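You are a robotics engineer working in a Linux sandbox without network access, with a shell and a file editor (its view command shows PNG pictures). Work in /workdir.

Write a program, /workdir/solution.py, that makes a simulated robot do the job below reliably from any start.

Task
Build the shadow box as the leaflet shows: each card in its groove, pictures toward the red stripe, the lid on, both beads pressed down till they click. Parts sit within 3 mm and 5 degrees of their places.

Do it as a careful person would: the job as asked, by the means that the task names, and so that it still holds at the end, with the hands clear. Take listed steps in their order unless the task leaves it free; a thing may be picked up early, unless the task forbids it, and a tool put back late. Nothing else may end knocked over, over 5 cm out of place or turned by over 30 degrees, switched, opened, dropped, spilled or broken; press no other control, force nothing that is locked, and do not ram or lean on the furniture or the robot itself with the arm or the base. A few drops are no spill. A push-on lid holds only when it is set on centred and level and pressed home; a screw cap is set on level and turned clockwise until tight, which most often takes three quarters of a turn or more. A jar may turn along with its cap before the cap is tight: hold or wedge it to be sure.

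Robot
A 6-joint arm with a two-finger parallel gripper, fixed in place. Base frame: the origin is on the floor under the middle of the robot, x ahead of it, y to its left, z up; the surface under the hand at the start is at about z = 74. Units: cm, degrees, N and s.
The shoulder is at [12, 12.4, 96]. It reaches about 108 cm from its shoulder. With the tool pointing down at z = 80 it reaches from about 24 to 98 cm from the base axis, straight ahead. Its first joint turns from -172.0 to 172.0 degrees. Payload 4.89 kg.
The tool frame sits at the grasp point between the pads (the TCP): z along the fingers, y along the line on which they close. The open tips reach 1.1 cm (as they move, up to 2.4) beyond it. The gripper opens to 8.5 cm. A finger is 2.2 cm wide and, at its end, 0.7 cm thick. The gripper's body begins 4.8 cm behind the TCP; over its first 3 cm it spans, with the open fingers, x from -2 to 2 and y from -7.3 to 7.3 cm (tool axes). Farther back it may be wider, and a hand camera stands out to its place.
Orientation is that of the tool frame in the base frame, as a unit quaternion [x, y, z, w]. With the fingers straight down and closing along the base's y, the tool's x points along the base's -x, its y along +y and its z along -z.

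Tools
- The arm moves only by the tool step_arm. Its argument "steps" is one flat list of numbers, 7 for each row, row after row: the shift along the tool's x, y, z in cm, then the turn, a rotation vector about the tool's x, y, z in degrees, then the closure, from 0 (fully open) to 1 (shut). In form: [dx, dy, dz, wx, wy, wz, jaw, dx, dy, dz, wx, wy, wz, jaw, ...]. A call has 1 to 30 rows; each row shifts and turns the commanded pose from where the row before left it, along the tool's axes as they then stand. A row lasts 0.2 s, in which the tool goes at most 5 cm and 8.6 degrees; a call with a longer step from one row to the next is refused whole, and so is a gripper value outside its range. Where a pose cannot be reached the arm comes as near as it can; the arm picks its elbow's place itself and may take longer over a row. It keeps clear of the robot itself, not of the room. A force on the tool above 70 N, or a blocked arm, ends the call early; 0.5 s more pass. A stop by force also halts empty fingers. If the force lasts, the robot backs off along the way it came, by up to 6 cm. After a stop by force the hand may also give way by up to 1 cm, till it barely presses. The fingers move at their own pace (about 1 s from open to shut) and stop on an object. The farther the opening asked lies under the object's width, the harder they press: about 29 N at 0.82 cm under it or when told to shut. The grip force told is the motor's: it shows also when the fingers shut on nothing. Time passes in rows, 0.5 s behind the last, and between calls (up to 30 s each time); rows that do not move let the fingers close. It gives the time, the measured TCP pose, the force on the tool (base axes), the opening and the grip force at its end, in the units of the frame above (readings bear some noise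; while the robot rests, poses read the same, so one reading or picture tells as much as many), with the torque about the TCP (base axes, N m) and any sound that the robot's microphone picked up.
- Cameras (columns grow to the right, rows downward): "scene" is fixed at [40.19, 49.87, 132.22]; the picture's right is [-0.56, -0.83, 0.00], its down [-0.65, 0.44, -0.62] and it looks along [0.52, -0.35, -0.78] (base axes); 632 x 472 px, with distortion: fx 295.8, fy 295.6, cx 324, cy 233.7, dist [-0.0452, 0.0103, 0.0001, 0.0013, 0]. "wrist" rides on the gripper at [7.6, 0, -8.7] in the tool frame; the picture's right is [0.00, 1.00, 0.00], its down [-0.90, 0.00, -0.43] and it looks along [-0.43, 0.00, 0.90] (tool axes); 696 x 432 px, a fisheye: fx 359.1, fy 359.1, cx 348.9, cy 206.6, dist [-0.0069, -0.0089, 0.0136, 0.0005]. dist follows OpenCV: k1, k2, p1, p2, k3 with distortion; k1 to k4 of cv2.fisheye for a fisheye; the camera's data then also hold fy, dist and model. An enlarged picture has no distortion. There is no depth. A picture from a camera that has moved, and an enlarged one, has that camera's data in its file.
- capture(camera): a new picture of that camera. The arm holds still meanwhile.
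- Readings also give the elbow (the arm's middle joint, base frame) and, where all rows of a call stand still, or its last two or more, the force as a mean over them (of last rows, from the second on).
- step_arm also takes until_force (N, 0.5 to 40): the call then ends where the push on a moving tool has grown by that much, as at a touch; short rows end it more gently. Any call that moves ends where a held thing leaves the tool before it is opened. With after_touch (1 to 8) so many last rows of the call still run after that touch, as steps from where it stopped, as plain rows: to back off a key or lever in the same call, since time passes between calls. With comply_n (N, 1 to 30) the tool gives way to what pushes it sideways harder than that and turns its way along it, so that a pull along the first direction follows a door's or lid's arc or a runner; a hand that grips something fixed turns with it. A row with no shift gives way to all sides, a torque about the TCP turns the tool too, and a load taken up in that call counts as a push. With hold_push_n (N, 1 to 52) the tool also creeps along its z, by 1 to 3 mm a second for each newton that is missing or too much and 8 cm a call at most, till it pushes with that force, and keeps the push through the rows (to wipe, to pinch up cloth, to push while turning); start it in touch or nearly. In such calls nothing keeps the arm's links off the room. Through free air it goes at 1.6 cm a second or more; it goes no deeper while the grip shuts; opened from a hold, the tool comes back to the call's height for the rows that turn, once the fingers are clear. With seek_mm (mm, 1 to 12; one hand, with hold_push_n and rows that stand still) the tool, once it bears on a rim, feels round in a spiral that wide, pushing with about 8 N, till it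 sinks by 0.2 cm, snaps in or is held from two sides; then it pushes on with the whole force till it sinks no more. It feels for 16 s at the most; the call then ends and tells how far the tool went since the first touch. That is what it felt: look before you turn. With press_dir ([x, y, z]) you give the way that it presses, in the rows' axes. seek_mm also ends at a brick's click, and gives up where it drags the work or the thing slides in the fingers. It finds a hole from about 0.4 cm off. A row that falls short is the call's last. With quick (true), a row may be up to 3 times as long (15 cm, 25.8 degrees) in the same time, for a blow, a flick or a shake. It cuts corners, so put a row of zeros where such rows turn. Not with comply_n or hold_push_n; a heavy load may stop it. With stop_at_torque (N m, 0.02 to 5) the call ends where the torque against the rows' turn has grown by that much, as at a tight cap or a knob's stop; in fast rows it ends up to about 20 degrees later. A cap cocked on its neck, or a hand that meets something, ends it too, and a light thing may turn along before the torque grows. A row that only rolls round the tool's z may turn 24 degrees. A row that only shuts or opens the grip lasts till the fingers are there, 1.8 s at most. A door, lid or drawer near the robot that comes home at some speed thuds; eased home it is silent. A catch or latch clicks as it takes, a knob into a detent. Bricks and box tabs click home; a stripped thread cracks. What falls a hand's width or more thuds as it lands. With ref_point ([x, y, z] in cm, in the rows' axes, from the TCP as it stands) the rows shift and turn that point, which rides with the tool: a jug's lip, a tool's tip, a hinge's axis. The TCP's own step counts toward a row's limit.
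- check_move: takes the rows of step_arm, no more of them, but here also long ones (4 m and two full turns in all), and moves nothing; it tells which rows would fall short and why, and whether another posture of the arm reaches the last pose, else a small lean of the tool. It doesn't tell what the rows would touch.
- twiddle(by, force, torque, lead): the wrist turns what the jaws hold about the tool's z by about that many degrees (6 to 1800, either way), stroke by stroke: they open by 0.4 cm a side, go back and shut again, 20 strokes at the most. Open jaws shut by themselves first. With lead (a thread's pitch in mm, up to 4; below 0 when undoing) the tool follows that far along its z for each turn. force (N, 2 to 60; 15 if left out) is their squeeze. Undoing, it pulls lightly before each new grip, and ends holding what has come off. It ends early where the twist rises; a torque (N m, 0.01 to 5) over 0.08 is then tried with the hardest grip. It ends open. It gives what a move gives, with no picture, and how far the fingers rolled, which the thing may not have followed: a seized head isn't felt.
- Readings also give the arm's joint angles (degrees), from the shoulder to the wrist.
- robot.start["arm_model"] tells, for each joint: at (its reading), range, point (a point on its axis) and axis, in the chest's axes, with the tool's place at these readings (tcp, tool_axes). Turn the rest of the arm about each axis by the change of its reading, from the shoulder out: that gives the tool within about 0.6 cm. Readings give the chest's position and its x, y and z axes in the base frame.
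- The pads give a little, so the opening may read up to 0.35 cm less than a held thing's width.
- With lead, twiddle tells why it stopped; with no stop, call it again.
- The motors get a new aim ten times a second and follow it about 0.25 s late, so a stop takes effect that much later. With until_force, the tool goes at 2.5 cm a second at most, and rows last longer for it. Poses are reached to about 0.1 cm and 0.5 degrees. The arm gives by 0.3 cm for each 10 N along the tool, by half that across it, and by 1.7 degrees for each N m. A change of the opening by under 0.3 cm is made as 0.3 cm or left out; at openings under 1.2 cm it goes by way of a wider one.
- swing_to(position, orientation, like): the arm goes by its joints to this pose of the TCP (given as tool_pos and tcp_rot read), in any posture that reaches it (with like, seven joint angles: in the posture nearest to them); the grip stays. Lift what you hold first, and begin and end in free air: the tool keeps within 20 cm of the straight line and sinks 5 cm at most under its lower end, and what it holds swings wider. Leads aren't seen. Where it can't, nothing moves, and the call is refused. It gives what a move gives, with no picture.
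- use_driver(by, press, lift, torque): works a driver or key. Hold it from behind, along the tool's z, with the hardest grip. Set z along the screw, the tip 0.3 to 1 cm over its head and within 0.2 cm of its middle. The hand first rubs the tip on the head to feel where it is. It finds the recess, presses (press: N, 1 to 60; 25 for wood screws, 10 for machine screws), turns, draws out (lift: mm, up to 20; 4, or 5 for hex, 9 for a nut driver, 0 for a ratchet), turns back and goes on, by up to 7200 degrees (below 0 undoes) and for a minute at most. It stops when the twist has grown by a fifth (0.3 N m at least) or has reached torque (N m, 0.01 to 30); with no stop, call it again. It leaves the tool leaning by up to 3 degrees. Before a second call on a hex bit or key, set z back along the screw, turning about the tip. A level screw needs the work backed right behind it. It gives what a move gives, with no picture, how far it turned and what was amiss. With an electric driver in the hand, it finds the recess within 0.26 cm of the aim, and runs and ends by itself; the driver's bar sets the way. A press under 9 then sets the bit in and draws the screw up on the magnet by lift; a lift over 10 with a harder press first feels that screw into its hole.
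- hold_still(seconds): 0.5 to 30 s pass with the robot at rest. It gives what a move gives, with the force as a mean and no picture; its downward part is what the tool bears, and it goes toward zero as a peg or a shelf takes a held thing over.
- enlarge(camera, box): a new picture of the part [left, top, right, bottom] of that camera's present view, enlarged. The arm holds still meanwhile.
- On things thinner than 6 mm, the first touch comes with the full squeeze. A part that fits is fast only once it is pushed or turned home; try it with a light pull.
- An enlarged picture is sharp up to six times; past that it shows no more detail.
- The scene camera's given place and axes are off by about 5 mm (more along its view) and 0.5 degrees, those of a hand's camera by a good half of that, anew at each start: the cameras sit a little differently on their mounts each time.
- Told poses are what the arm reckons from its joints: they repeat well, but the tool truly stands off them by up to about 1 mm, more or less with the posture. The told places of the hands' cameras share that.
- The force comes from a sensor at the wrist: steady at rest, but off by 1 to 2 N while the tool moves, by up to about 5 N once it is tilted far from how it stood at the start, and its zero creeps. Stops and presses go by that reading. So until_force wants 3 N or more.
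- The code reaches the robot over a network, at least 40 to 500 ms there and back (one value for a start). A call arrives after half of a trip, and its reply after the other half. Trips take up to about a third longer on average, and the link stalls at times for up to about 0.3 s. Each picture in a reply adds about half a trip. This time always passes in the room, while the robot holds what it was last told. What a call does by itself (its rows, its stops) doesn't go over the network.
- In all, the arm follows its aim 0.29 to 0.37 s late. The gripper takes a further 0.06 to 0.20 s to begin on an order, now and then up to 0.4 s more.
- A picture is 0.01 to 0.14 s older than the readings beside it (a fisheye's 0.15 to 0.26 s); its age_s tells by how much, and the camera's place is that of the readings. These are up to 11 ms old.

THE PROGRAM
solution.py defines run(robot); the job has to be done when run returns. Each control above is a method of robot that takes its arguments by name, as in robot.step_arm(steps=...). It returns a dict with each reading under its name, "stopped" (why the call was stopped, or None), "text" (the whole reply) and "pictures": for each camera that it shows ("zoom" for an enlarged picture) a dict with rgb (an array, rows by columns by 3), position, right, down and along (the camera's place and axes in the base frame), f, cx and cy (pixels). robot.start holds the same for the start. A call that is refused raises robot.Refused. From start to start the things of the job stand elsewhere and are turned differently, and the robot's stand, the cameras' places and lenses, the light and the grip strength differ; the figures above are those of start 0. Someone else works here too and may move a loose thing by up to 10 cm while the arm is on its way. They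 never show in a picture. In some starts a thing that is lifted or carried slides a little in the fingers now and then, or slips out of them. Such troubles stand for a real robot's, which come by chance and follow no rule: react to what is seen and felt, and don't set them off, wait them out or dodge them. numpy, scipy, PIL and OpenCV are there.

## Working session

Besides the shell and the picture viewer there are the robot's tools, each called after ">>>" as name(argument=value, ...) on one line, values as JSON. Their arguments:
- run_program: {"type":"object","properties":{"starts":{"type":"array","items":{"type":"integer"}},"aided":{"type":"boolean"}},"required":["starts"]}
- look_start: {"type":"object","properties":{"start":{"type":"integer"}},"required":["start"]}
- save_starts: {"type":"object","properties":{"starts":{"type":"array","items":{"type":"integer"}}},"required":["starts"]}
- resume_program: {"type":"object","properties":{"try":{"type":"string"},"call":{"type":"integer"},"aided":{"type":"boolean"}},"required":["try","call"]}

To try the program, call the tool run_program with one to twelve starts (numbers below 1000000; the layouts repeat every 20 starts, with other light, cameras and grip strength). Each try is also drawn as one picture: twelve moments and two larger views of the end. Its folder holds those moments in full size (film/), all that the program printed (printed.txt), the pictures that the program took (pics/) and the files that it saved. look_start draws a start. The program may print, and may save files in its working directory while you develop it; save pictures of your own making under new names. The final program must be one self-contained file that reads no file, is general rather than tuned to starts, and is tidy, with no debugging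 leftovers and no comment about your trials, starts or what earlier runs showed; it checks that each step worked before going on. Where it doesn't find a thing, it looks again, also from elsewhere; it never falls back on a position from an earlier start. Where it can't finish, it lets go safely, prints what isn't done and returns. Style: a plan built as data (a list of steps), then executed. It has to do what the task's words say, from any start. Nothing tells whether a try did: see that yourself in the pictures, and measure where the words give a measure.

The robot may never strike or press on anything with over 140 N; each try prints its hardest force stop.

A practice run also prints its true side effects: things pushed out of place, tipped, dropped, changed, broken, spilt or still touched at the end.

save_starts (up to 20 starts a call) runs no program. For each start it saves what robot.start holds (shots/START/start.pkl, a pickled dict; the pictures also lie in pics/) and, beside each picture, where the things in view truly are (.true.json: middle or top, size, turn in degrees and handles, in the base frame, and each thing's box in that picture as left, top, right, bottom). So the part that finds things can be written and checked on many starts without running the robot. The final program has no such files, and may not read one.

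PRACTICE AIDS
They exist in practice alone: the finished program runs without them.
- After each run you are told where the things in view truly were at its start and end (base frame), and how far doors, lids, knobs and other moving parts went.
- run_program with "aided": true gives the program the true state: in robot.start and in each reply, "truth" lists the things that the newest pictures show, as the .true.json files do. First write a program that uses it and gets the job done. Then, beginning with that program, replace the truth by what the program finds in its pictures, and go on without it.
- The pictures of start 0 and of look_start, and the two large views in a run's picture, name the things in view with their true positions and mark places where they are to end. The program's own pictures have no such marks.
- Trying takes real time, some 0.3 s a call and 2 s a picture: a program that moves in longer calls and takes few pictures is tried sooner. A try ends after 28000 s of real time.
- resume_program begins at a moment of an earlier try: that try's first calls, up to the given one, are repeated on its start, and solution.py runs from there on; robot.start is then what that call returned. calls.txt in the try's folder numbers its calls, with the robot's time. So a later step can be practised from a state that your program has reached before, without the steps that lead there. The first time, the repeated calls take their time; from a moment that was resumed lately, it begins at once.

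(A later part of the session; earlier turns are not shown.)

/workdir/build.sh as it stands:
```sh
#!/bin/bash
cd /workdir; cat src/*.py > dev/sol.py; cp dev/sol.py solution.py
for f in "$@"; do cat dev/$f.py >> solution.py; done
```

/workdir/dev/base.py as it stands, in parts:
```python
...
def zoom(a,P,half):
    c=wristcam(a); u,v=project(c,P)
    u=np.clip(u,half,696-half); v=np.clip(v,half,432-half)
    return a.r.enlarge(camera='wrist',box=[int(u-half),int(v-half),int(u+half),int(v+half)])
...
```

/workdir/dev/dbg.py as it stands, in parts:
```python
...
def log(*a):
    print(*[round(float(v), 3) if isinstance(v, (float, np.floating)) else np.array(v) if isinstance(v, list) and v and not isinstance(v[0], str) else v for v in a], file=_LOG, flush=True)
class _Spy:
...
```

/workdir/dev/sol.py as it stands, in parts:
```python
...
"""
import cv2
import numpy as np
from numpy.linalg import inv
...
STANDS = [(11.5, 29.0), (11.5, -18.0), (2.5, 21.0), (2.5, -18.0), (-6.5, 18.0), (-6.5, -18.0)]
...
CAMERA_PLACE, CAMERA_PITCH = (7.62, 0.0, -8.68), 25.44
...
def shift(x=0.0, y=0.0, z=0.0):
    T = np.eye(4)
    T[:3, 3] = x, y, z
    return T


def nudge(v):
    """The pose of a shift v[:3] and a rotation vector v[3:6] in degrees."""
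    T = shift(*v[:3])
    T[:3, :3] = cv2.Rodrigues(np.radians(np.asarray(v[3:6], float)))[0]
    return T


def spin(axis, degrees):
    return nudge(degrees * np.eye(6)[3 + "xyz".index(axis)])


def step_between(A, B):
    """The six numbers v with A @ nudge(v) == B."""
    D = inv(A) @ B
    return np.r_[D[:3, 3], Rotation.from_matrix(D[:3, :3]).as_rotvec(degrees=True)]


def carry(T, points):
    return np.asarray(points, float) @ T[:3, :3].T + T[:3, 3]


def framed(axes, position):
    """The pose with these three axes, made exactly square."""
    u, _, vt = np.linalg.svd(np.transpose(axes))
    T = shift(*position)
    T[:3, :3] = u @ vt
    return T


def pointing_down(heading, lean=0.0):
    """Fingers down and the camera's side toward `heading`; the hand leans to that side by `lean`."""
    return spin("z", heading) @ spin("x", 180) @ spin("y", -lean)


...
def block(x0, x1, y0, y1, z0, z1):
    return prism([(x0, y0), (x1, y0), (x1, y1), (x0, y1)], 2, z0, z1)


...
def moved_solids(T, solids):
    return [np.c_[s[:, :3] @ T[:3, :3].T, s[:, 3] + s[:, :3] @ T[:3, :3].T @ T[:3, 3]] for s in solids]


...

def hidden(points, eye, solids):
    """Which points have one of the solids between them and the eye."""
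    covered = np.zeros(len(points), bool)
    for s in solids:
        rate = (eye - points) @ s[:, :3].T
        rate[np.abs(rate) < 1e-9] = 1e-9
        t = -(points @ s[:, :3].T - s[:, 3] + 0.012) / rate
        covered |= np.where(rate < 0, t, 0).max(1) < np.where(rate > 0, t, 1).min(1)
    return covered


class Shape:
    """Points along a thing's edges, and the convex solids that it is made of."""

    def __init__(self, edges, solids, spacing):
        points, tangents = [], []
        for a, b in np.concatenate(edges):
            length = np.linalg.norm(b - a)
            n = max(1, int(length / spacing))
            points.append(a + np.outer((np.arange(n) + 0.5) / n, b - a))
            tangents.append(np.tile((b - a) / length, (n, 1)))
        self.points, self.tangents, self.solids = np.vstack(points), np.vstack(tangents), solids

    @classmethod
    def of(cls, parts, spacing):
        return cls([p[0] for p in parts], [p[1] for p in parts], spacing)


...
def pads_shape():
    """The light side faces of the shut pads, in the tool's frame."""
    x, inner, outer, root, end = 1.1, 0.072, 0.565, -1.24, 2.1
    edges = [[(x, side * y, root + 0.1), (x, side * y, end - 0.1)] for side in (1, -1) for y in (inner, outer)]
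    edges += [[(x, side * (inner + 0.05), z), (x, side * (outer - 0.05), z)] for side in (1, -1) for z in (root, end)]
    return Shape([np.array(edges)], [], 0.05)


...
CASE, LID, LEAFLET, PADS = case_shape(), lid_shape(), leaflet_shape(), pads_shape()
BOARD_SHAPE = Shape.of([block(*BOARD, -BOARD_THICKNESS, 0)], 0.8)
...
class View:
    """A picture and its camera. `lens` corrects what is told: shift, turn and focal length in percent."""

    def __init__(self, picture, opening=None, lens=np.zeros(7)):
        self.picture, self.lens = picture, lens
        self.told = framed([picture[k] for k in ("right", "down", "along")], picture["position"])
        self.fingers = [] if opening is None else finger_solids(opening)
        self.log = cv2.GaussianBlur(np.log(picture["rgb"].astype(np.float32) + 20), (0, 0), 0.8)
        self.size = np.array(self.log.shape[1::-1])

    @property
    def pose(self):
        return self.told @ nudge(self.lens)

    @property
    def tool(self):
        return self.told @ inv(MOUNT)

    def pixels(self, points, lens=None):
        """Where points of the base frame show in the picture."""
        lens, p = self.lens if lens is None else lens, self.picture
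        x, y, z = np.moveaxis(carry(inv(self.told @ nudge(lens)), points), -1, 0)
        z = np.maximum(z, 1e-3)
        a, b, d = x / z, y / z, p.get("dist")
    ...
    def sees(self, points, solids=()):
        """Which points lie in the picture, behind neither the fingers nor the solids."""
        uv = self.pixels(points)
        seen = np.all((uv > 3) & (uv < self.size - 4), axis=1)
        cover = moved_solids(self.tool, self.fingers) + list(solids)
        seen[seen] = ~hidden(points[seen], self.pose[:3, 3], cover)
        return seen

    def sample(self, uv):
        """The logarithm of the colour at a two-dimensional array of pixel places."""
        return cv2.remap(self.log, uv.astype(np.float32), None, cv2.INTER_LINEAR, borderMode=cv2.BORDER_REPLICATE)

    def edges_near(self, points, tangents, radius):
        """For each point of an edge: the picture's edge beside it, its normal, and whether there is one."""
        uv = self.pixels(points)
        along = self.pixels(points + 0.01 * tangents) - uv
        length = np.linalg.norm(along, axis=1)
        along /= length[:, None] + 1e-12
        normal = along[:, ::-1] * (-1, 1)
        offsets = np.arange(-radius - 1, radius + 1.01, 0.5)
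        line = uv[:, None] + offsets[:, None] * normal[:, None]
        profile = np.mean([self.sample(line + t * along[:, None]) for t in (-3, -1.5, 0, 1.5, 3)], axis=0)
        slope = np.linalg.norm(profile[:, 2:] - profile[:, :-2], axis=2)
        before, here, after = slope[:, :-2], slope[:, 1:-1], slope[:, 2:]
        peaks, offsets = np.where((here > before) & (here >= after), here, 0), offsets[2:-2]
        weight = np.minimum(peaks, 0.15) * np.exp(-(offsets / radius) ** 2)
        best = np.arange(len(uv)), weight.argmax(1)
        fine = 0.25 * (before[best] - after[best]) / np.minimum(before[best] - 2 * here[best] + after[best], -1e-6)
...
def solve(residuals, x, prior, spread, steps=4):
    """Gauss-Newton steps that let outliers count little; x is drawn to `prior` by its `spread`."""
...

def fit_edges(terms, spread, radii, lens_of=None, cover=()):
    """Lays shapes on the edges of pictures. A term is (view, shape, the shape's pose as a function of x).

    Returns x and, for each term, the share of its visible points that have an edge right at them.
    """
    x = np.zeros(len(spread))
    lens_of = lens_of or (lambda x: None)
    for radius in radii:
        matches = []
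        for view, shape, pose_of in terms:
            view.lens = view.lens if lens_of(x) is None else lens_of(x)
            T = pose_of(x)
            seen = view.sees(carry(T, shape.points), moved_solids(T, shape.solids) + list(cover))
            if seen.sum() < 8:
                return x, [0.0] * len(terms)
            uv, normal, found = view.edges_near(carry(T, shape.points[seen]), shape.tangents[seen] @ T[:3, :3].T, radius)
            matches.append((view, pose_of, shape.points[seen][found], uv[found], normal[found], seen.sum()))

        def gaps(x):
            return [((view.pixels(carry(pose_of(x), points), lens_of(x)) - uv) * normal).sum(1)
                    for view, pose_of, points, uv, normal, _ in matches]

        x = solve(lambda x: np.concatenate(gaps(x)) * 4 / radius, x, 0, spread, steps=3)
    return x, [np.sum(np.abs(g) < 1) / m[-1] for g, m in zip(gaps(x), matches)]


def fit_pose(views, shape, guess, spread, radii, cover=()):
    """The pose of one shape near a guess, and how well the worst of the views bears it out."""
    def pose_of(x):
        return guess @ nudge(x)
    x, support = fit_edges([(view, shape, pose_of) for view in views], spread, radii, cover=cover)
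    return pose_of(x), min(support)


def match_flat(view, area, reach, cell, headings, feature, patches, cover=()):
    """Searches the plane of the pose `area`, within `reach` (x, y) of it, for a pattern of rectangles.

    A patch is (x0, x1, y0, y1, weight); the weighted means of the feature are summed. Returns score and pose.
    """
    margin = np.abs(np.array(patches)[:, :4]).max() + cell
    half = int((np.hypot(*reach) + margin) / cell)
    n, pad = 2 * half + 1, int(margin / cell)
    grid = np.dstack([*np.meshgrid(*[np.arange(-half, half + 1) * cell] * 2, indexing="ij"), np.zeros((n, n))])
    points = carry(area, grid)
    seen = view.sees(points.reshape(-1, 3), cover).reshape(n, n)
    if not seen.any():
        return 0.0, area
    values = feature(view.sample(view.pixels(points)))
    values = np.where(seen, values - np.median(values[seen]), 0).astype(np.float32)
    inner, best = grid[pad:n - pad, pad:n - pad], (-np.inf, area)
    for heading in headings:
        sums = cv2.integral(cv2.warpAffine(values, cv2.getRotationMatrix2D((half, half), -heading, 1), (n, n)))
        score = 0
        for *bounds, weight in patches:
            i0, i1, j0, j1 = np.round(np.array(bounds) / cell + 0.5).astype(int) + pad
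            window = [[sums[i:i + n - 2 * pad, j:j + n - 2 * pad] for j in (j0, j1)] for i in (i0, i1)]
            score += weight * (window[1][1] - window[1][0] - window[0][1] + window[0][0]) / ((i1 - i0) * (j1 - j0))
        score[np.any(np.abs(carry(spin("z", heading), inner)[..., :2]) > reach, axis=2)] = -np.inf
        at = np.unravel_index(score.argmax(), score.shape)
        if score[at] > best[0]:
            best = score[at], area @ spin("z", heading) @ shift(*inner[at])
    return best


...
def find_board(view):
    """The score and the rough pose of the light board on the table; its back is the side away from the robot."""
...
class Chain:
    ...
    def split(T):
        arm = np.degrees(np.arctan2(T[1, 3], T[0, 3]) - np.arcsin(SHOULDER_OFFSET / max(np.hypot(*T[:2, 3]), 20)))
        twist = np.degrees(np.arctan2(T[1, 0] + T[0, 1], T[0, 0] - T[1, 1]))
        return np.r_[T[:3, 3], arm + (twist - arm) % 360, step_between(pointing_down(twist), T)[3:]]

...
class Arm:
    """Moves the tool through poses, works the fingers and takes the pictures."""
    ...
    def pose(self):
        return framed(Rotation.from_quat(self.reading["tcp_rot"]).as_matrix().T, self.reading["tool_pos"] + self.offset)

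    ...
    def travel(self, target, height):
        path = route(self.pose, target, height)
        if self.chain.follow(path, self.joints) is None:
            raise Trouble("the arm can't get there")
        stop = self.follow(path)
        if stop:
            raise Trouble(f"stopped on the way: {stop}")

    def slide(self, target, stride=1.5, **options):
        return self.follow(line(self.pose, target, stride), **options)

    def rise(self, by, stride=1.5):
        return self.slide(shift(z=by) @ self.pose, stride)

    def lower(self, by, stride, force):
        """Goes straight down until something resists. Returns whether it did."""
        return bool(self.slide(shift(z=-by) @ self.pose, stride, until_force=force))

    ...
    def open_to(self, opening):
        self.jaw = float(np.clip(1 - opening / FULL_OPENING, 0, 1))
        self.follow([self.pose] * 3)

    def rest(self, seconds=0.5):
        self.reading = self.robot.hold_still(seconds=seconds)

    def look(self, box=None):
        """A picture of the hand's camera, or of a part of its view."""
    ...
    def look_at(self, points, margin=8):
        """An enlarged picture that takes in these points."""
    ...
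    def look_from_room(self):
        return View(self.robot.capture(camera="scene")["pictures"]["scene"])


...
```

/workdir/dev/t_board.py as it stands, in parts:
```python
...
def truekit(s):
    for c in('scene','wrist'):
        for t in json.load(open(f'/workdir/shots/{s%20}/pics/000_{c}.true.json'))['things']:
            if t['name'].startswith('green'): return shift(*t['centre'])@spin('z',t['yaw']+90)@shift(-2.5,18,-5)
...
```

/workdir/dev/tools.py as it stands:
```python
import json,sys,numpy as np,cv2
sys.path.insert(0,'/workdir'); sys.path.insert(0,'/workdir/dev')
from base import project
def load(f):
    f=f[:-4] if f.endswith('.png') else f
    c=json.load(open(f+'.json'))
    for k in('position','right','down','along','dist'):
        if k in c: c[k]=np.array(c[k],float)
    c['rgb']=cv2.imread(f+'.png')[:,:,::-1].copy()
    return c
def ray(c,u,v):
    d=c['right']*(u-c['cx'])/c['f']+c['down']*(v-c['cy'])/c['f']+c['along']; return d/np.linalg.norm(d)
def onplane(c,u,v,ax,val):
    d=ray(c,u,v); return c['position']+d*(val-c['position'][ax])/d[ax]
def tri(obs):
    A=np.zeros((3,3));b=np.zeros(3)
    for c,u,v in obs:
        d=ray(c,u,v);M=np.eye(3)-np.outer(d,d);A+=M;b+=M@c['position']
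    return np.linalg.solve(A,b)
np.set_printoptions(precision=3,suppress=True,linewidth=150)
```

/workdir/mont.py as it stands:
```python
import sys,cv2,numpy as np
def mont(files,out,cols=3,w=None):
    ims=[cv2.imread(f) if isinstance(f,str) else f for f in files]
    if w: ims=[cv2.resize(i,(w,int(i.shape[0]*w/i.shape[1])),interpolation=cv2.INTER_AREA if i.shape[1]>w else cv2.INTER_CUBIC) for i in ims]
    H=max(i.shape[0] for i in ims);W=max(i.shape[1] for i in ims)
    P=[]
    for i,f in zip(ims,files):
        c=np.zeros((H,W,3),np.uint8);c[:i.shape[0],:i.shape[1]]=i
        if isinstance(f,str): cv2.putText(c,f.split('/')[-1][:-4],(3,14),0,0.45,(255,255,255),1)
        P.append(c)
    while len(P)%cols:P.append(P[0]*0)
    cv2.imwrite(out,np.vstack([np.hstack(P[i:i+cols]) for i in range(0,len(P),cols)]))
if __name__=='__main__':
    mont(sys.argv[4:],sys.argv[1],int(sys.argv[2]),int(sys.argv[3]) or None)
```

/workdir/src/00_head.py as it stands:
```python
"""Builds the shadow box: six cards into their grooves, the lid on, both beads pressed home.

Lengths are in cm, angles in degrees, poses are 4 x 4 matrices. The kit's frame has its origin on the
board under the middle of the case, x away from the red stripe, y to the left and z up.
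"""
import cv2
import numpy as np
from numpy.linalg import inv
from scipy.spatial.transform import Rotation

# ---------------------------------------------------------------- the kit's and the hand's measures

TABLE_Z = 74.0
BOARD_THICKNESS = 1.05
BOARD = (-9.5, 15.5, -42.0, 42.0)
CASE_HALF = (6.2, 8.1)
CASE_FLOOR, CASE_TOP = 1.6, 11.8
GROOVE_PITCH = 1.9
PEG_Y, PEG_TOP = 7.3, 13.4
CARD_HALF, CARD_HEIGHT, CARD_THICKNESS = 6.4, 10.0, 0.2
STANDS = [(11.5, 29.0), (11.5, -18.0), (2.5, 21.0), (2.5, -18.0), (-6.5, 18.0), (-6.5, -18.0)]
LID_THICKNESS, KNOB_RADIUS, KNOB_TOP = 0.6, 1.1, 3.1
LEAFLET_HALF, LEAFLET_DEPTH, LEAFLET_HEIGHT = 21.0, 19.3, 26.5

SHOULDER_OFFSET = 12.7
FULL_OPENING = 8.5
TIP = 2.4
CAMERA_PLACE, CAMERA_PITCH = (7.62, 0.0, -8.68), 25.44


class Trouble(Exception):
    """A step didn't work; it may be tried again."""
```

View /workdir/pics/m.png

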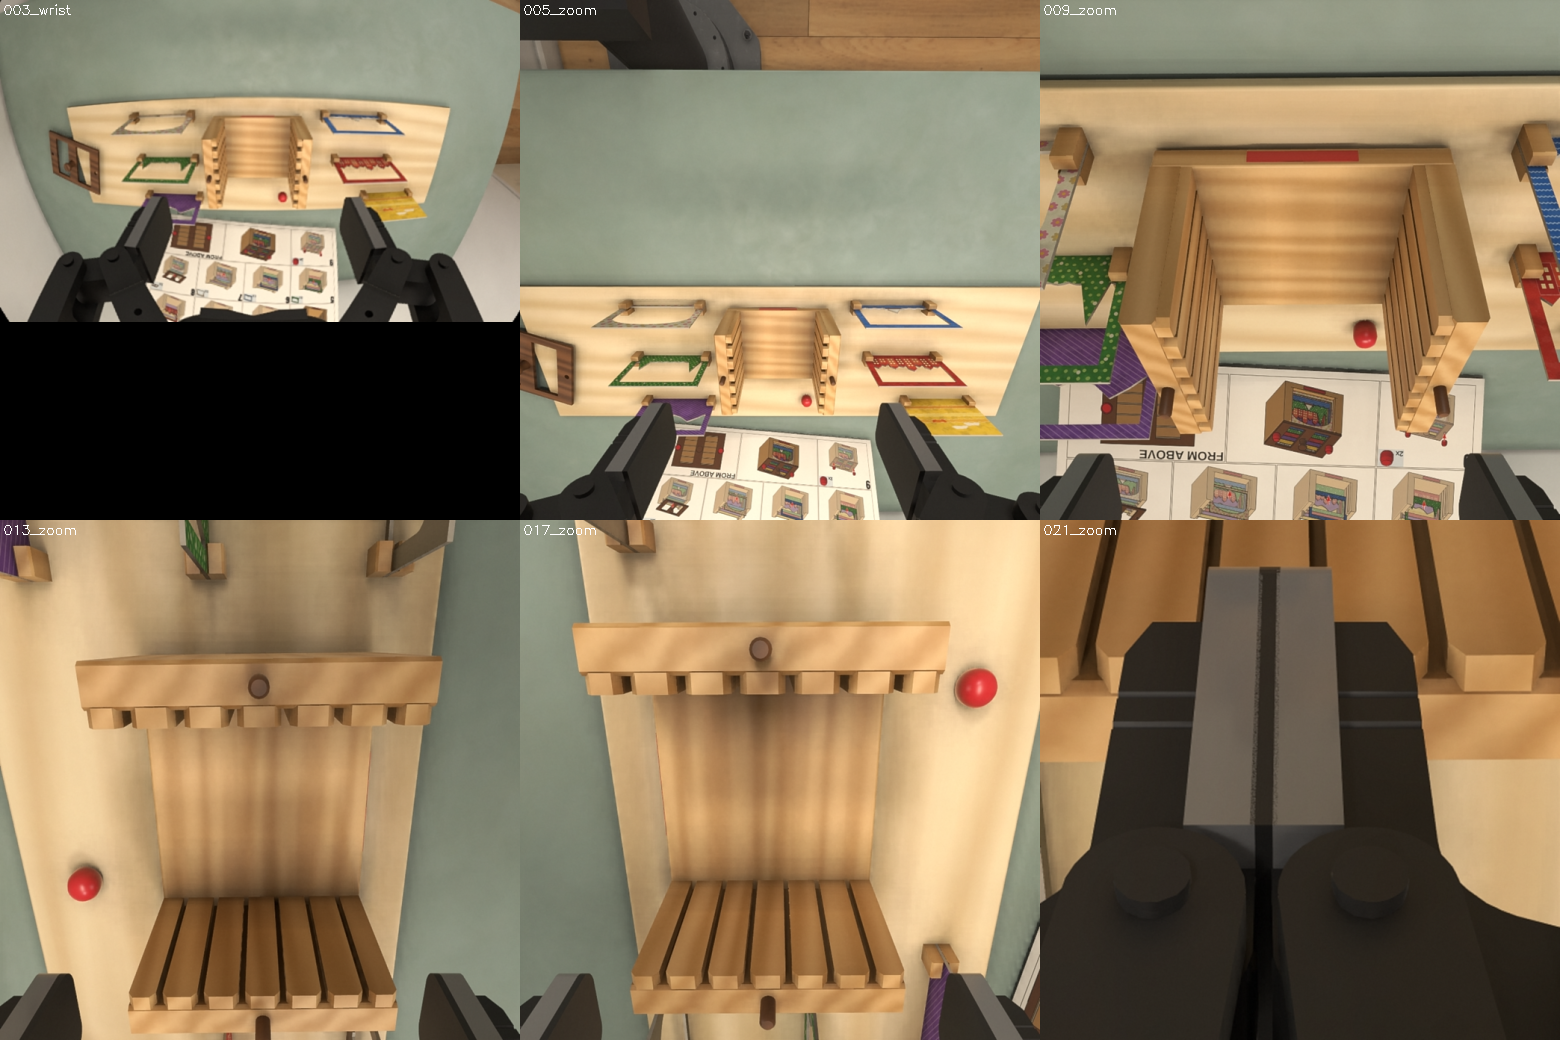

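```bash
cd /workdir && python - <<'EOF'
import re
p='src/10_geometry.py'; s=open(p).read()
s=s.replace('''def spin(axis, degrees):''','''def nudges(vs):
    poses = np.tile(np.eye(4), (len(vs), 1, 1))
    poses[:, :3, 3], poses[:, :3, :3] = vs[:, :3], Rotation.from_rotvec(vs[:, 3:], degrees=True).as_matrix()
    return poses


def spin(axis, degrees):''')
s=s.replace('''def framed(axes''','''def carry_all(poses, points):
    return points @ poses[:, :3, :3].transpose(0, 2, 1) + poses[:, None, :3, 3]


def unit(v):
    return v / (np.linalg.norm(v, axis=-1, keepdims=True) + 1e-12)


def framed(axes''')
a=s.index('def hidden('); b=s.index('class Shape')
s=s[:a]+'''def first_hit(eye, rays, solids):
    """How many times its length each ray from the eye runs till it enters a solid."""
    nearest = np.full(len(rays), np.inf)
    for s in solids:
        rate = rays @ s[:, :3].T
        rate[np.abs(rate) < 1e-9] = 1e-9
        t = (s[:, 3] - 0.012 - s[:, :3] @ eye) / rate
        enters, leaves = np.where(rate < 0, t, 0).max(1), np.where(rate > 0, t, np.inf).min(1)
        nearest = np.where(enters < leaves, np.minimum(nearest, enters), nearest)
    return nearest


'''+s[b:]
open(p,'w').write(s)
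p='src/30_vision.py'; s=open(p).read()
s=s.replace("seen[seen] = ~hidden(points[seen], self.pose[:3, 3], cover)","seen[seen] = first_hit(self.eye, points[seen] - self.eye, cover) > 1")
s=s.replace('''    @property
    def tool(self):''','''    @property
    def eye(self):
        return self.pose[:3, 3]

    @property
    def tool(self):''')
s=s.replace('''    def sample(self, uv):
        """The logarithm of the colour at a two-dimensional array of pixel places."""
        return cv2.remap(self.log, uv.astype(np.float32), None, cv2.INTER_LINEAR, borderMode=cv2.BORDER_REPLICATE)
''','''    def sample(self, uv):
        """The logarithm of the colour at a two-dimensional array of pixel places."""
        return cv2.remap(self.log, uv.astype(np.float32), None, cv2.INTER_LINEAR, borderMode=cv2.BORDER_REPLICATE)

    @cached_property
    def grain(self):
        """For each pixel the doubled angle of the edge there, as a vector that is near 1 long at a clear edge."""
        gx, gy = (cv2.Sobel(self.log, cv2.CV_32F, i, 1 - i, scale=1 / 8) for i in (1, 0))
        xx, yy, xy = (gx * gx).sum(2), (gy * gy).sum(2), (gx * gy).sum(2)
        return np.dstack([yy - xx, -2 * xy]) / (xx + yy + 0.03 ** 2)[..., None]

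    def agreement(self, a, b, blur):
        """How well edges of the picture run from points a toward points b close by, within `blur` cm."""
        uv = self.pixels(a)
        x, y = np.moveaxis(unit(self.pixels(b) - uv), -1, 0)
        sigma = blur * self.picture["f"] / np.linalg.norm(a[0, 0] - self.eye)
        grain = cv2.remap(cv2.GaussianBlur(self.grain, (0, 0), sigma), uv.astype(np.float32), None, cv2.INTER_LINEAR)
        return grain[..., 0] * (x * x - y * y) + grain[..., 1] * 2 * x * y
''')
s=s.replace('''def match_flat(''','''def scores(views, points, tangents, poses, blur):
    """For each pose of these edge points, how well the views bear it out."""
    a, b = carry_all(poses, points), carry_all(poses, points + 0.01 * tangents)
    return sum(view.agreement(a, b, blur).mean(1) for view in views)


def search_pose(views, shape, guess, spread, blur, cover=()):
    """Tries many poses round a guess, then ever closer round the best, and fits the winner."""
    random, points = np.random.default_rng(0), carry(guess, shape.points)
    cover = list(cover)
    seen = [np.flatnonzero(view.sees(points, moved_solids(guess, shape.solids) + cover)) for view in views]
    if min(map(len, seen)) < 8:
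        return guess, 0.0
    seen = [random.permutation(indices)[:150] for indices in seen]
    best = guess[None]
    for scale in 0.6 ** np.arange(5):
        poses = np.repeat(best, 2000 // len(best), axis=0) @ nudges(random.normal(size=(2000, 6)) * spread * scale)
        score = sum(scores([view], shape.points[i], shape.tangents[i], poses, blur * scale) for view, i in zip(views, seen))
        best = poses[np.argsort(-score)[:40]]
    return fit_pose(views, shape, best[0], spread, (5, 3, 2), cover)


def match_flat(''')
open(p,'w').write(s)
p='src/00_head.py'; s=open(p).read()
s=s.replace('import cv2\n','from functools import cached_property\n\nimport cv2\n')
open(p,'w').write(s)
p='src/20_models.py'; s=open(p).read()
s=s.replace("1.1, 0.072, 0.565, -1.24, 2.1","1.1, 0.075, 0.57, -1.33, 2.07")
open(p,'w').write(s)
EOF
./build.sh dbg; cat > dev/t_cal.py <<'EOF'
from tools import *
from sol import *
import sol,glob,time
from t_board import truekit
def calibrate(views,pads,K,usepads=True):
    sup0=[]; anchors=[]
    for v in views:
        T,s=search_pose([v],CASE,K,np.array([.4,.4,.4,.3,.3,.6]),0.3); sup0.append(s); anchors.append((v,CASE,T))
    T,s=search_pose([pads],PADS,pads.tool,np.array([.01,.25,.3,.3,.01,.01]),0.15); sup0.append(s)
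    if usepads: anchors.append((pads,PADS,T))
    def kit_of(x): return K@nudge([*x[7:10],0,0,x[10]])
    terms=[(v,CASE,kit_of) for v in views]+[(pads,PADS,lambda x:pads.tool)]*usepads
    spread=[0.3]*6+[0.6]+[1]*4
    tg=[v.pixels(carry(T,sh.points[::10])) for v,sh,T in anchors]
    x=solve(lambda x:np.concatenate([(v.pixels(carry(f(x),sh.points[::10]),x[:7])-t).ravel() for (v,sh,f),t in zip(terms,tg)])/10,np.zeros(11),0,spread,6)
    x,sup=fit_edges(terms,spread,(5,3,2),lambda x:x[:7],x=x)
    return x,sup,sup0
if __name__=='__main__':
  for run in sorted(glob.glob('runs/00[78]_start*')):
    fs=sorted(glob.glob(f'{run}/pics/*zoom.png')); s=int(run.split('start')[1])
    for up in (0,1):
        t=time.time()
        views=[View(load(fs[i]),8.5) for i in (1,2,3)]; K=truekit(s)@shift(z=-0.05)@nudge([.3,-.3,.3,0,0,.4])
        x,sup,s0=calibrate(views,View(load(fs[4])),K,up); print(s,x[:7],step_between(truekit(s),K@nudge([*x[7:10],0,0,x[10]]))[[0,1,2,5]],np.round(sup,2),np.round(s0,2) if up else '',round(time.time()-t,1))
EOF
python - <<'EOF'
p='/workdir/src/30_vision.py'; s=open(p).read()
s=s.replace("def fit_edges(terms, spread, radii, lens_of=None, cover=()):","def fit_edges(terms, spread, radii, lens_of=None, cover=(), x=None):").replace("    x = np.zeros(len(spread))\n    lens_of","    x = np.zeros(len(spread)) if x is None else x\n    lens_of")
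open(p,'w').write(s)
EOF
./build.sh dbg; python dev/t_cal.py
```

```text
0 [-0.111  0.084 -0.068  0.245  0.007 -0.054 -0.101] [ 0.008  0.008  0.009 -0.158] [0.88 0.8  0.81]  2.1
0 [-0.188  0.037 -0.028  0.141  0.182 -0.142 -0.253] [ 0.008  0.011  0.009 -0.054] [0.86 0.78 0.79 0.53] [0.88 0.81 0.8  0.54] 2.1
9 [ 0.003  0.34   0.175 -0.077 -0.159 -0.321 -0.146] [ 0.041  0.098 -0.104  0.118] [0.86 0.77 0.78]  2.1
9 [-0.024  0.337  0.246 -0.039 -0.098 -0.348 -0.335] [ 0.041  0.1   -0.138  0.159] [0.86 0.79 0.79 0.54] [0.86 0.8  0.78 0.52] 2.0
1 [ 0.051  0.115 -0.097 -0.013  0.035 -0.011 -0.424] [-0.072  0.002 -0.144 -0.003] [0.83 0.74 0.73]  2.0
1 [ 0.098  0.152 -0.142  0.068 -0.07   0.026 -0.244] [-0.072  0.    -0.142 -0.064] [0.82 0.75 0.73 0.42] [0.83 0.75 0.74 0.28] 2.0
2 [-0.007  0.421 -0.063  0.087  0.137 -0.255  0.249] [-0.007  0.101 -0.029  0.359] [0.89 0.84 0.77]  2.0
2 [ 0.004  0.425 -0.052  0.107  0.114 -0.259  0.225] [-0.008  0.1   -0.037  0.356] [0.89 0.84 0.76 0.55] [0.89 0.81 0.79 0.51] 2.1
3 [ 0.255 -0.222 -0.481 -0.077  0.065  0.144 -0.022] [-0.067  0.009 -0.091 -0.244] [0.87 0.86 0.81]  2.0
3 [ 0.218 -0.22  -0.472 -0.067  0.145  0.127 -0.043] [-0.068  0.01  -0.096 -0.212] [0.87 0.86 0.82 0.42] [0.87 0.86 0.81 0.58] 2.0
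4 [-0.113 -0.054 -0.298 -0.097  0.202 -0.338 -0.051] [ 0.088 -0.017  0.046  0.269] [0.86 0.81 0.78]  2.1
4 [-0.04  -0.083 -0.215 -0.127  0.041 -0.258 -0.314] [ 0.089 -0.019  0.021  0.177] [0.86 0.8  0.75 0.51] [0.86 0.81 0.79 0.74] 2.1
5 [ 0.123 -0.056 -0.47  -0.168  0.002 -0.621  0.283] [0.016 0.001 0.016 0.011] [0.88 0.83 0.81]  2.0
5 [ 0.126 -0.089 -0.357 -0.198 -0.006 -0.614 -0.089] [ 0.016  0.    -0.015  0.003] [0.87 0.82 0.8  0.44] [0.88 0.83 0.81 0.72] 2.0
6 [-0.004  0.033  0.244 -0.032  0.544 -0.264 -0.122] [-0.134  0.018 -0.096  0.44 ] [0.87 0.83 0.79]  2.0
6 [ 0.087  0.047  0.251  0.015  0.339 -0.165 -0.108] [-0.134  0.014 -0.11   0.328] [0.85 0.82 0.76 0.57] [0.88 0.83 0.79 0.56] 2.1
7 [-0.289  0.08   0.142 -0.012  0.064  0.078  0.349] [ 0.04  -0.066 -0.049  0.231] [0.87 0.8  0.77]  2.3
7 [-0.236  0.066  0.176 -0.037 -0.056  0.138  0.219] [ 0.04  -0.069 -0.057  0.163] [0.85 0.79 0.77 0.4 ] [0.88 0.81 0.78 0.5 ] 2.4
8 [-0.041  0.065  0.035 -0.326  0.197 -0.172 -0.117] [-0.036  0.023 -0.142  0.078] [0.88 0.79 0.79]  2.3
8 [-0.051  0.078  0.026 -0.291  0.22  -0.191 -0.072] [-0.036  0.024 -0.145  0.1  ] [0.87 0.8  0.79 0.39] [0.88 0.82 0.78 0.43] 2.4
```

```bash
cd /workdir
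cat > dev/e5.py <<'EOF'

def run(robot):
    robot=_Spy(robot); arm=Arm(robot)
    view = View(robot.start["pictures"]["scene"])
    score, kit = find_board(view)
    kit, support = fit_pose([view], BOARD_SHAPE, kit, [3, 3, .01, .01, .01, 3], (8, 5, 3, 2))
    arm.open_to(0)
    def go(T,h): arm.travel(kit@T,kit[2,3]+h)
    go(shift(-12,0,38)@pointing_down(180),38); view=arm.look()
    kit, support = fit_pose([view], BOARD_SHAPE, kit, [3, 3, .3, .01, .01, 3], (20, 12, 8, 5, 3))
    def sight(P,h,lean,d,ang=15):
        return shift(*P)@pointing_down(h,lean)@shift(*-(np.array(CAMERA_PLACE)+d*np.array([-np.sin(np.radians(ang)),0,np.cos(np.radians(ang))])))
    views=[]
    CB=block(-6.2,6.2,-8.1,8.1,0,11.8)[0].reshape(-1,3)
    for h,lean,d in((145,30,32),(215,30,32),(270,0,28),(90,0,28)):
        go(sight([0,0,7],h,lean,d,10),24); views.append(arm.look_at(carry(kit,CB)))
    anchors=[search_pose([v],CASE,kit,np.array([.5,.5,.4,.3,.3,.7]),0.3) for v in views]
    K=kit
    def kit_of(x): return K@nudge([*x[7:10],0,0,x[10]])
    spread=[0.3]*6+[0.6]+[1]*4; P=CASE.points[::10]
    tg=[v.pixels(carry(T,P)) for v,(T,s) in zip(views,anchors)]
    x=solve(lambda x:np.concatenate([(v.pixels(carry(kit_of(x),P),x[:7])-t).ravel() for v,t in zip(views,tg)])/10,np.zeros(11),0,spread,6)
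    x,sup=fit_edges([(v,CASE,kit_of) for v in views],spread,(5,3,2),lambda x:x[:7],x=x)
    arm.lens=x[:7]; kit=kit_of(x); log('cal',x,sup,[s for T,s in anchors]); log('KIT',repr(kit.tolist()),repr(x[:7].tolist()))
    C=block(-.1,.1,-6.4,6.4,0,10)[0].reshape(-1,3)
    for u,v in STANDS:
        go(sight([u,v,5],180,25,32),24); arm.look_at(carry(kit@shift(u,v),C))
    for u,v in STANDS:
        go(sight([u,v,5],0,15,36),32); arm.look_at(carry(kit@shift(u,v),C))
    # touch the table with the tilted hand
    for ax,a in(('x',0),('x',15),('x',30),('x',42),('x',50),('y',-20),('y',35)):
        T=shift(-17,20,3.5)@(pointing_down(180)@spin(ax,a) if ax=='x' else pointing_down(90)@spin(ax,a))
        if ax=='x': T=shift(-17,20,3.5)@pointing_down(180)@spin('x',-a)
        go(T,8); arm.lower(4.5,0.1,3); arm.rest(); log('touch',ax,a,(inv(kit)@arm.pose)[:3,3],arm.pose[2,:3],arm.force); arm.look_from_room(); arm.rise(2)
    # take the blue card out and look at its stand
    u,v=STANDS[4]; G=shift(u,v,11)@pointing_down(90,12)
    go(shift(z=3)@G,20); arm.open_to(2); arm.slide(kit@G); arm.open_to(0); arm.rise(5); arm.look((290,20,410,140)); arm.look((199,0,499,300))
    go(shift(0.95,0,23.5)@shift(z=-0.2)@pointing_down(90,12),26); arm.lower(11,0.4,4); arm.open_to(.8); arm.rise(4); arm.open_to(0)
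    for h,l in((180,30),(90,0),(270,25)):
        go(sight([u,v+5,1],h,l,25),20); arm.look_at(carry(kit@shift(u,v+5,1),[[2,2,2],[-2,-2,-2]]))
    go(sight([u,v,1],180,0,25),20); arm.look_at(carry(kit@shift(u,v,1),[[2,7,2],[-2,-7,-2]]))
EOF
./build.sh dbg e5
```

```text
(no output)
```

>>> run_program(starts=[0], aided=true)

```text
start 0: the program crashed; ended at 55 s after 34 calls; force stops 0; side effects: none; picture: runs/009_start0/film.png
truly, at the start (base frame, cm): yellow sunset card middle [66.5, 57.0, 80.1], turned -90.0 degrees; purple hill card middle [66.5, 10.0, 80.1], turned -90.0 degrees; red town card middle [57.5, 49.0, 80.1], turned -90.0 degrees; green tree card middle [57.5, 10.0, 80.1], turned -90.0 degrees; blue river card middle [48.5, 46.0, 80.1], turned -90.0 degrees; cream arch card middle [48.5, 10.0, 80.1], turned -90.0 degrees; slotted lid middle [65.2, -10.3, 76.6], turned -160.0 degrees; red end bead middle [63.9, 37.5, 76.1], turned 68.0 degrees; red end bead middle [60.4, 44.4, 76.1], turned -79.0 degrees
truly, at the end (base frame, cm): yellow sunset card middle [66.5, 57.0, 80.1], turned -90.0 degrees; purple hill card middle [66.5, 10.0, 80.1], turned -90.0 degrees; red town card middle [57.5, 49.0, 80.1], turned -90.0 degrees; green tree card middle [57.5, 10.0, 80.1], turned -90.0 degrees; blue river card middle [48.5, 46.0, 80.1], turned -90.0 degrees; cream arch card middle [48.5, 10.0, 80.1], turned -90.0 degrees; slotted lid middle [65.2, -10.3, 76.6], turned -160.0 degrees; red end bead middle [63.9, 37.5, 76.1], turned 68.0 degrees; red end bead middle [60.4, 44.4, 76.1], turned -79.0 degrees; grooved case middle [55.0, 28.0, 81.8], turned -90.0 degrees; shadow box project board middle [58.0, 28.0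, 75.7], turned -90.0 degrees
Traceback (most recent call last):
  File "solution.py", line 772, in run
    go(sight([u,v,5],0,15,36),32); arm.look_at(carry(kit@shift(u,v),C))
    ~~^^^^^^^^^^^^^^^^^^^^^^^^^^^
  File "solution.py", line 751, in go
    def go(T,h): arm.travel(kit@T,kit[2,3]+h)
                 ~~~~~~~~~~^^^^^^^^^^^^^^^^^^
  File "solution.py", line 560, in travel
    raise Trouble("the arm can't get there")
<run_path>.Trouble: the arm can't get there
```

```bash
cd /workdir && python - <<'EOF'
p='dev/e5.py'; s=open(p).read()
s=s.replace("robot=_Spy(robot); arm","arm")
s=s.replace("        go(sight([u,v,5],0,15,36),32); arm.look_at(carry(kit@shift(u,v),C))","        try: go(sight([u,v,5],0,15,36),32); arm.look_at(carry(kit@shift(u,v),C))\n        except Trouble: log('skip')")
open(p,'w').write(s)
EOF
./build.sh e5 dbg
```

```text
(no output)
```

>>> run_program(starts=[12], aided=true)

```text
start 12: the program ran to its end; ended at 231 s after 101 calls; force stops 0; side effects: none; picture: runs/010_start12/film.png
truly, at the start (base frame, cm): yellow sunset card middle [76.5, 27.0, 80.1], turned -90.0 degrees; purple hill card middle [76.5, -20.0, 80.1], turned -90.0 degrees; red town card middle [67.5, 19.0, 80.1], turned -90.0 degrees; green tree card middle [67.5, -20.0, 80.1], turned -90.0 degrees; blue river card middle [58.5, 16.0, 80.1], turned -90.0 degrees; cream arch card middle [58.5, -20.0, 80.1], turned -90.0 degrees; slotted lid middle [75.2, -43.1, 76.6], turned 135.0 degrees; red end bead middle [64.5, 30.0, 76.1], turned 45.0 degrees; red end bead middle [71.0, 10.4, 76.1], turned -65.0 degrees
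truly, at the end (base frame, cm): yellow sunset card middle [76.5, 27.0, 80.1], turned -90.0 degrees; purple hill card middle [76.5, -20.0, 80.1], turned -90.0 degrees; red town card middle [67.5, 19.0, 80.1], turned -90.0 degrees; green tree card middle [67.5, -20.0, 80.1], turned -90.0 degrees; blue river card middle [65.9, -2.0, 81.7], turned -90.0 degrees; cream arch card middle [58.5, -20.0, 80.1], turned -90.0 degrees; slotted lid middle [75.2, -43.1, 76.6], turned 135.0 degrees; red end bead middle [64.5, 30.0, 76.1], turned 45.0 degrees; red end bead middle [71.0, 10.4, 76.1], turned -65.0 degrees; grooved case middle [65.0, -2.0, 81.8], turned -90.0 degrees; shadow box project board middle [68.0, -2.0, 75.7], turned -90.0 degrees; shadow box leaflet middle [92.5, -6.8, 87.3], turned -91.0 degrees
```

```bash
cd /workdir && grep -vE "truth|PIC" runs/010_start12/log.txt | cut -c1-260; ls runs/010_start12/pics/*.png | wc -l; python mont.py pics/m.png 4 420 $(ls runs/010_start12/pics/*zoom.png | sed -n 5,16p)
```

```text
cal [-0.058  0.079  0.599  0.09   0.461 -0.321 -0.061  0.171  0.277 -0.281  0.421] [0.873 0.871 0.676 0.69 ] [0.881 0.888 0.678 0.685]
KIT [[0.9999912695822937, -0.004178607130146508, -1.2824190472170907e-06, 64.97201189221174], [0.004178607136141117, 0.9999912695720085, 4.707923536810913e-06, -2.0814155232269593], [1.2627352882908312e-06, -4.7132411600541045e-06, 0.9999999999880954, 75.01742
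skip
skip
skip
skip
   [42] t=92.5 step_arm stopped in row 22: the force on the tool changed by as much as was asked; the commanded pose now lies on the row's line, as far along as the tool got ["stopped in row 22: the force on the tool changed by as much as was asked; the comman
touch x 0 [-16.938  19.93    1.364] [-0.004  0.002 -1.   ] [-0.3   0.12  0.43]
   [47] t=104.2 step_arm stopped in row 25: the force on the tool changed by as much as was asked; the commanded pose now lies on the row's line, as far along as the tool got ["stopped in row 25: the force on the tool changed by as much as was asked; the comma
touch x 15 [-17.068  19.88    1.394] [-0.005  0.26  -0.966] [ 0.05 -0.02  0.58]
   [52] t=116.1 step_arm stopped in row 25: the force on the tool changed by as much as was asked; the commanded pose now lies on the row's line, as far along as the tool got ["stopped in row 25: the force on the tool changed by as much as was asked; the comma
touch x 30 [-16.928  19.9     1.264] [ 0.005  0.497 -0.868] [ 0.06 -0.2   0.59]
   [57] t=128.1 step_arm stopped in row 27: the force on the tool changed by as much as was asked; the commanded pose now lies on the row's line, as far along as the tool got ["stopped in row 27: the force on the tool changed by as much as was asked; the comma
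touch x 42 [-16.978  19.87    1.064] [ 0.     0.667 -0.745] [ 0.46 -0.39  0.36]
   [62] t=140.6 step_arm stopped in row 29: the force on the tool changed by as much as was asked; the commanded pose now lies on the row's line, as far along as the tool got ["stopped in row 29: the force on the tool changed by as much as was asked; the comma
touch x 50 [-17.029  19.83    0.954] [ 0.001  0.768 -0.641] [ 0.24 -0.47  0.51]
   [67] t=154.7 step_arm stopped in row 23: the force on the tool changed by as much as was asked; the commanded pose now lies on the row's line, as far along as the tool got ["stopped in row 23: the force on the tool changed by as much as was asked; the comma
touch y -20 [-16.988  20.02    1.564] [-0.341 -0.    -0.94 ] [0.23 0.76 0.41]
   [72] t=166.7 step_arm stopped in row 21: the force on the tool changed by as much as was asked; the commanded pose now lies on the row's line, as far along as the tool got ["stopped in row 21: the force on the tool changed by as much as was asked; the comma
touch y 35 [-16.978  19.9     1.564] [ 0.573  0.003 -0.819] [ 0.66 -0.19  0.34]
   [86] t=196.6 step_arm stopped in row 28: the force on the tool changed by as much as was asked; the commanded pose now lies on the row's line, as far along as the tool got ["stopped in row 28: the force on the tool changed by as much as was asked; the comma
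28
```

View /workdir/pics/m.png

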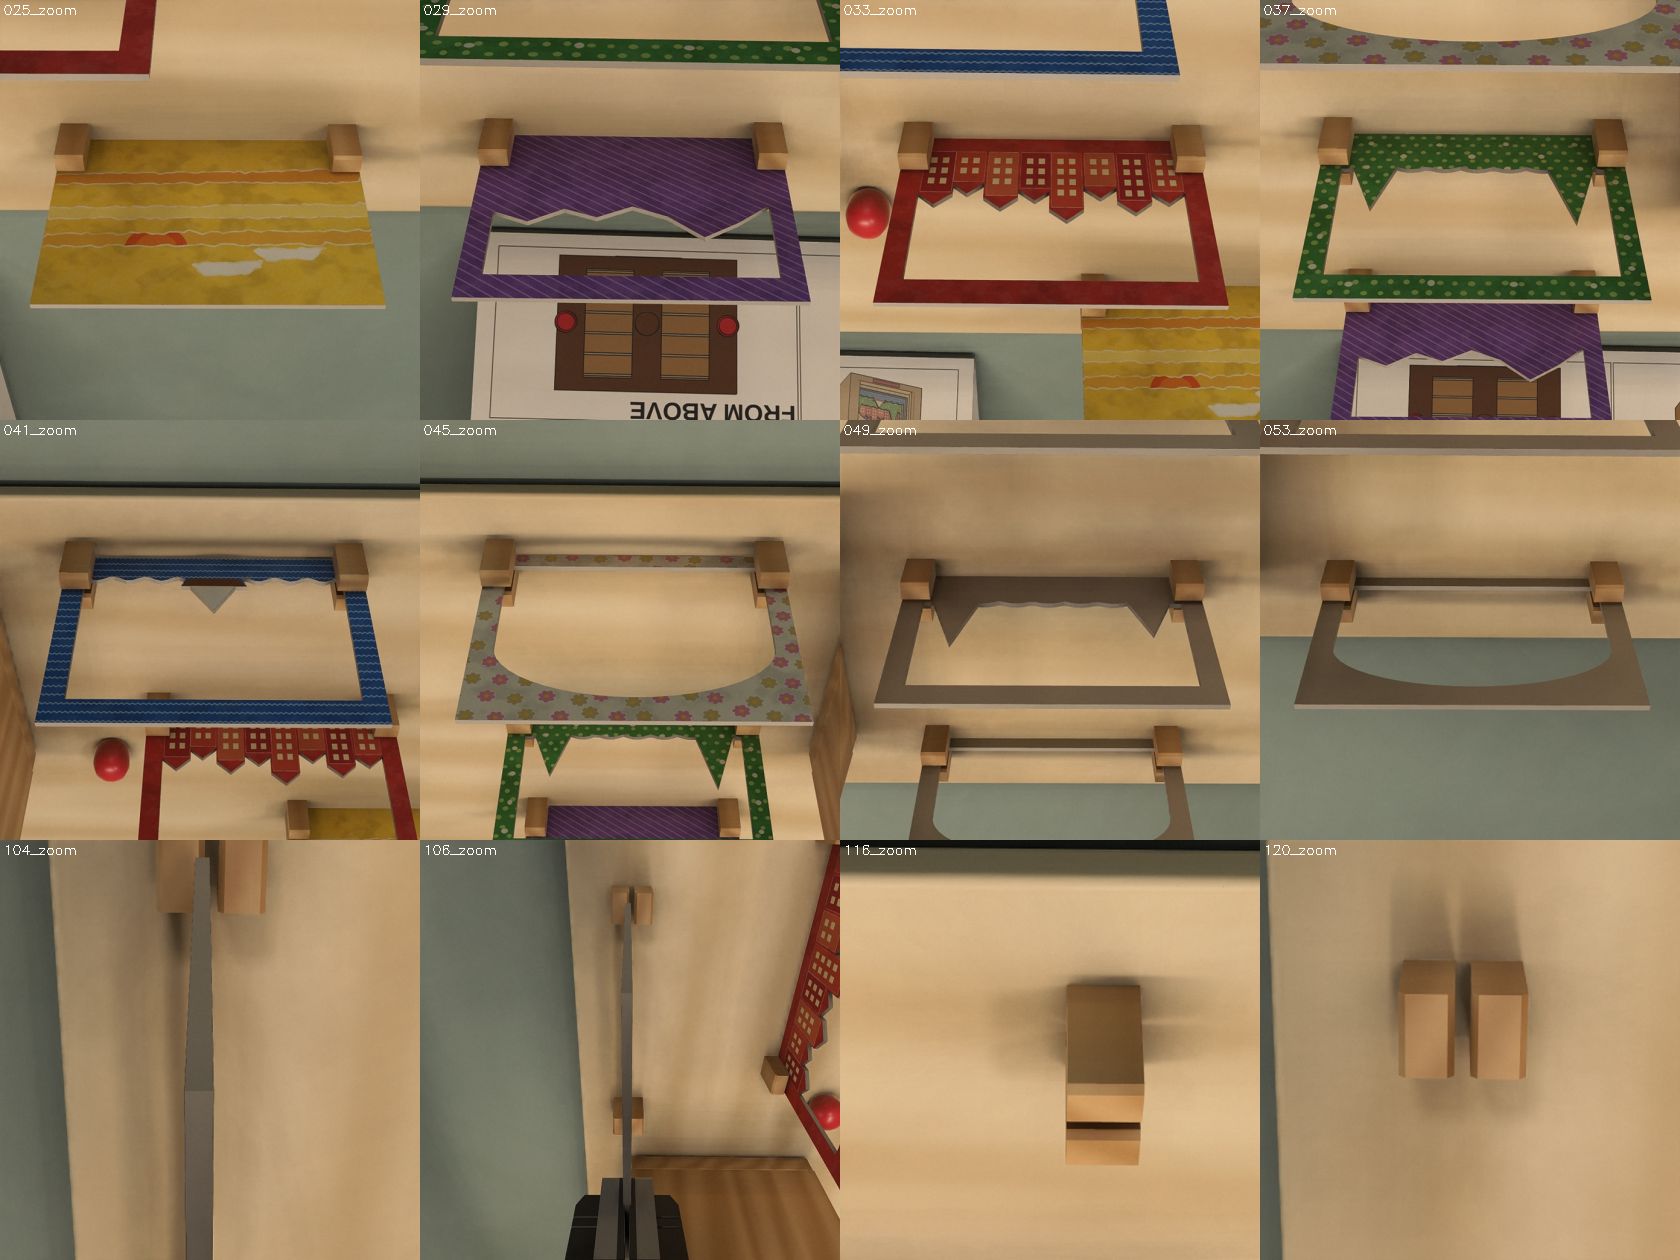

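```bash
cd /workdir && cat > dev/t_rect.py <<'EOF'
from tools import *
from sol import *
import glob
from mont import mont
run='runs/010_start12'
l=[x for x in open(run+'/log.txt') if x.startswith('KIT')][0]
i=l.index(']] ')+2; K=np.array(eval(l[4:i])); lens=np.array(eval(l[i:]))
fs=sorted(glob.glob(run+'/pics/*zoom.png'))
ims=[]
S=40
for k,(u,v) in enumerate(STANDS):
    w=View(load(fs[4+k]),None,lens)
    yy,zz=np.meshgrid(np.arange(7,-7,-1/S),np.arange(10.5,-0.5,-1/S))
    P=carry(K@shift(u-0.1,v),np.dstack([0*yy,yy,zz]))
    im=cv2.remap(w.picture['rgb'][:,:,::-1],w.pixels(P).astype(np.float32),None,cv2.INTER_CUBIC)
    for y in range(-6,7):
        for z in range(0,11): cv2.circle(im,(int((7-y)*S),int((10.5-z)*S)),2 if y and z!=5 else 3,(255,255,0),-1)
    ims.append(im)
mont(ims,'pics/m.png',3)
cs=[load(f) for f in fs[-4:]]
for c,pts,z in((cs[1],[(300,470),(305,290),(385,290),(390,470),(275,480),(395,480),(460,480),(410,480)],2.4),):
    pass
mont([c['rgb'][:,:,::-1] for c in cs[:3]],'pics/m2.png',3,520)
import pickle; pickle.dump((K,lens,fs),open('/tmp/k.pkl','wb'))
EOF
python dev/t_rect.py
```

```text
(no output)
```

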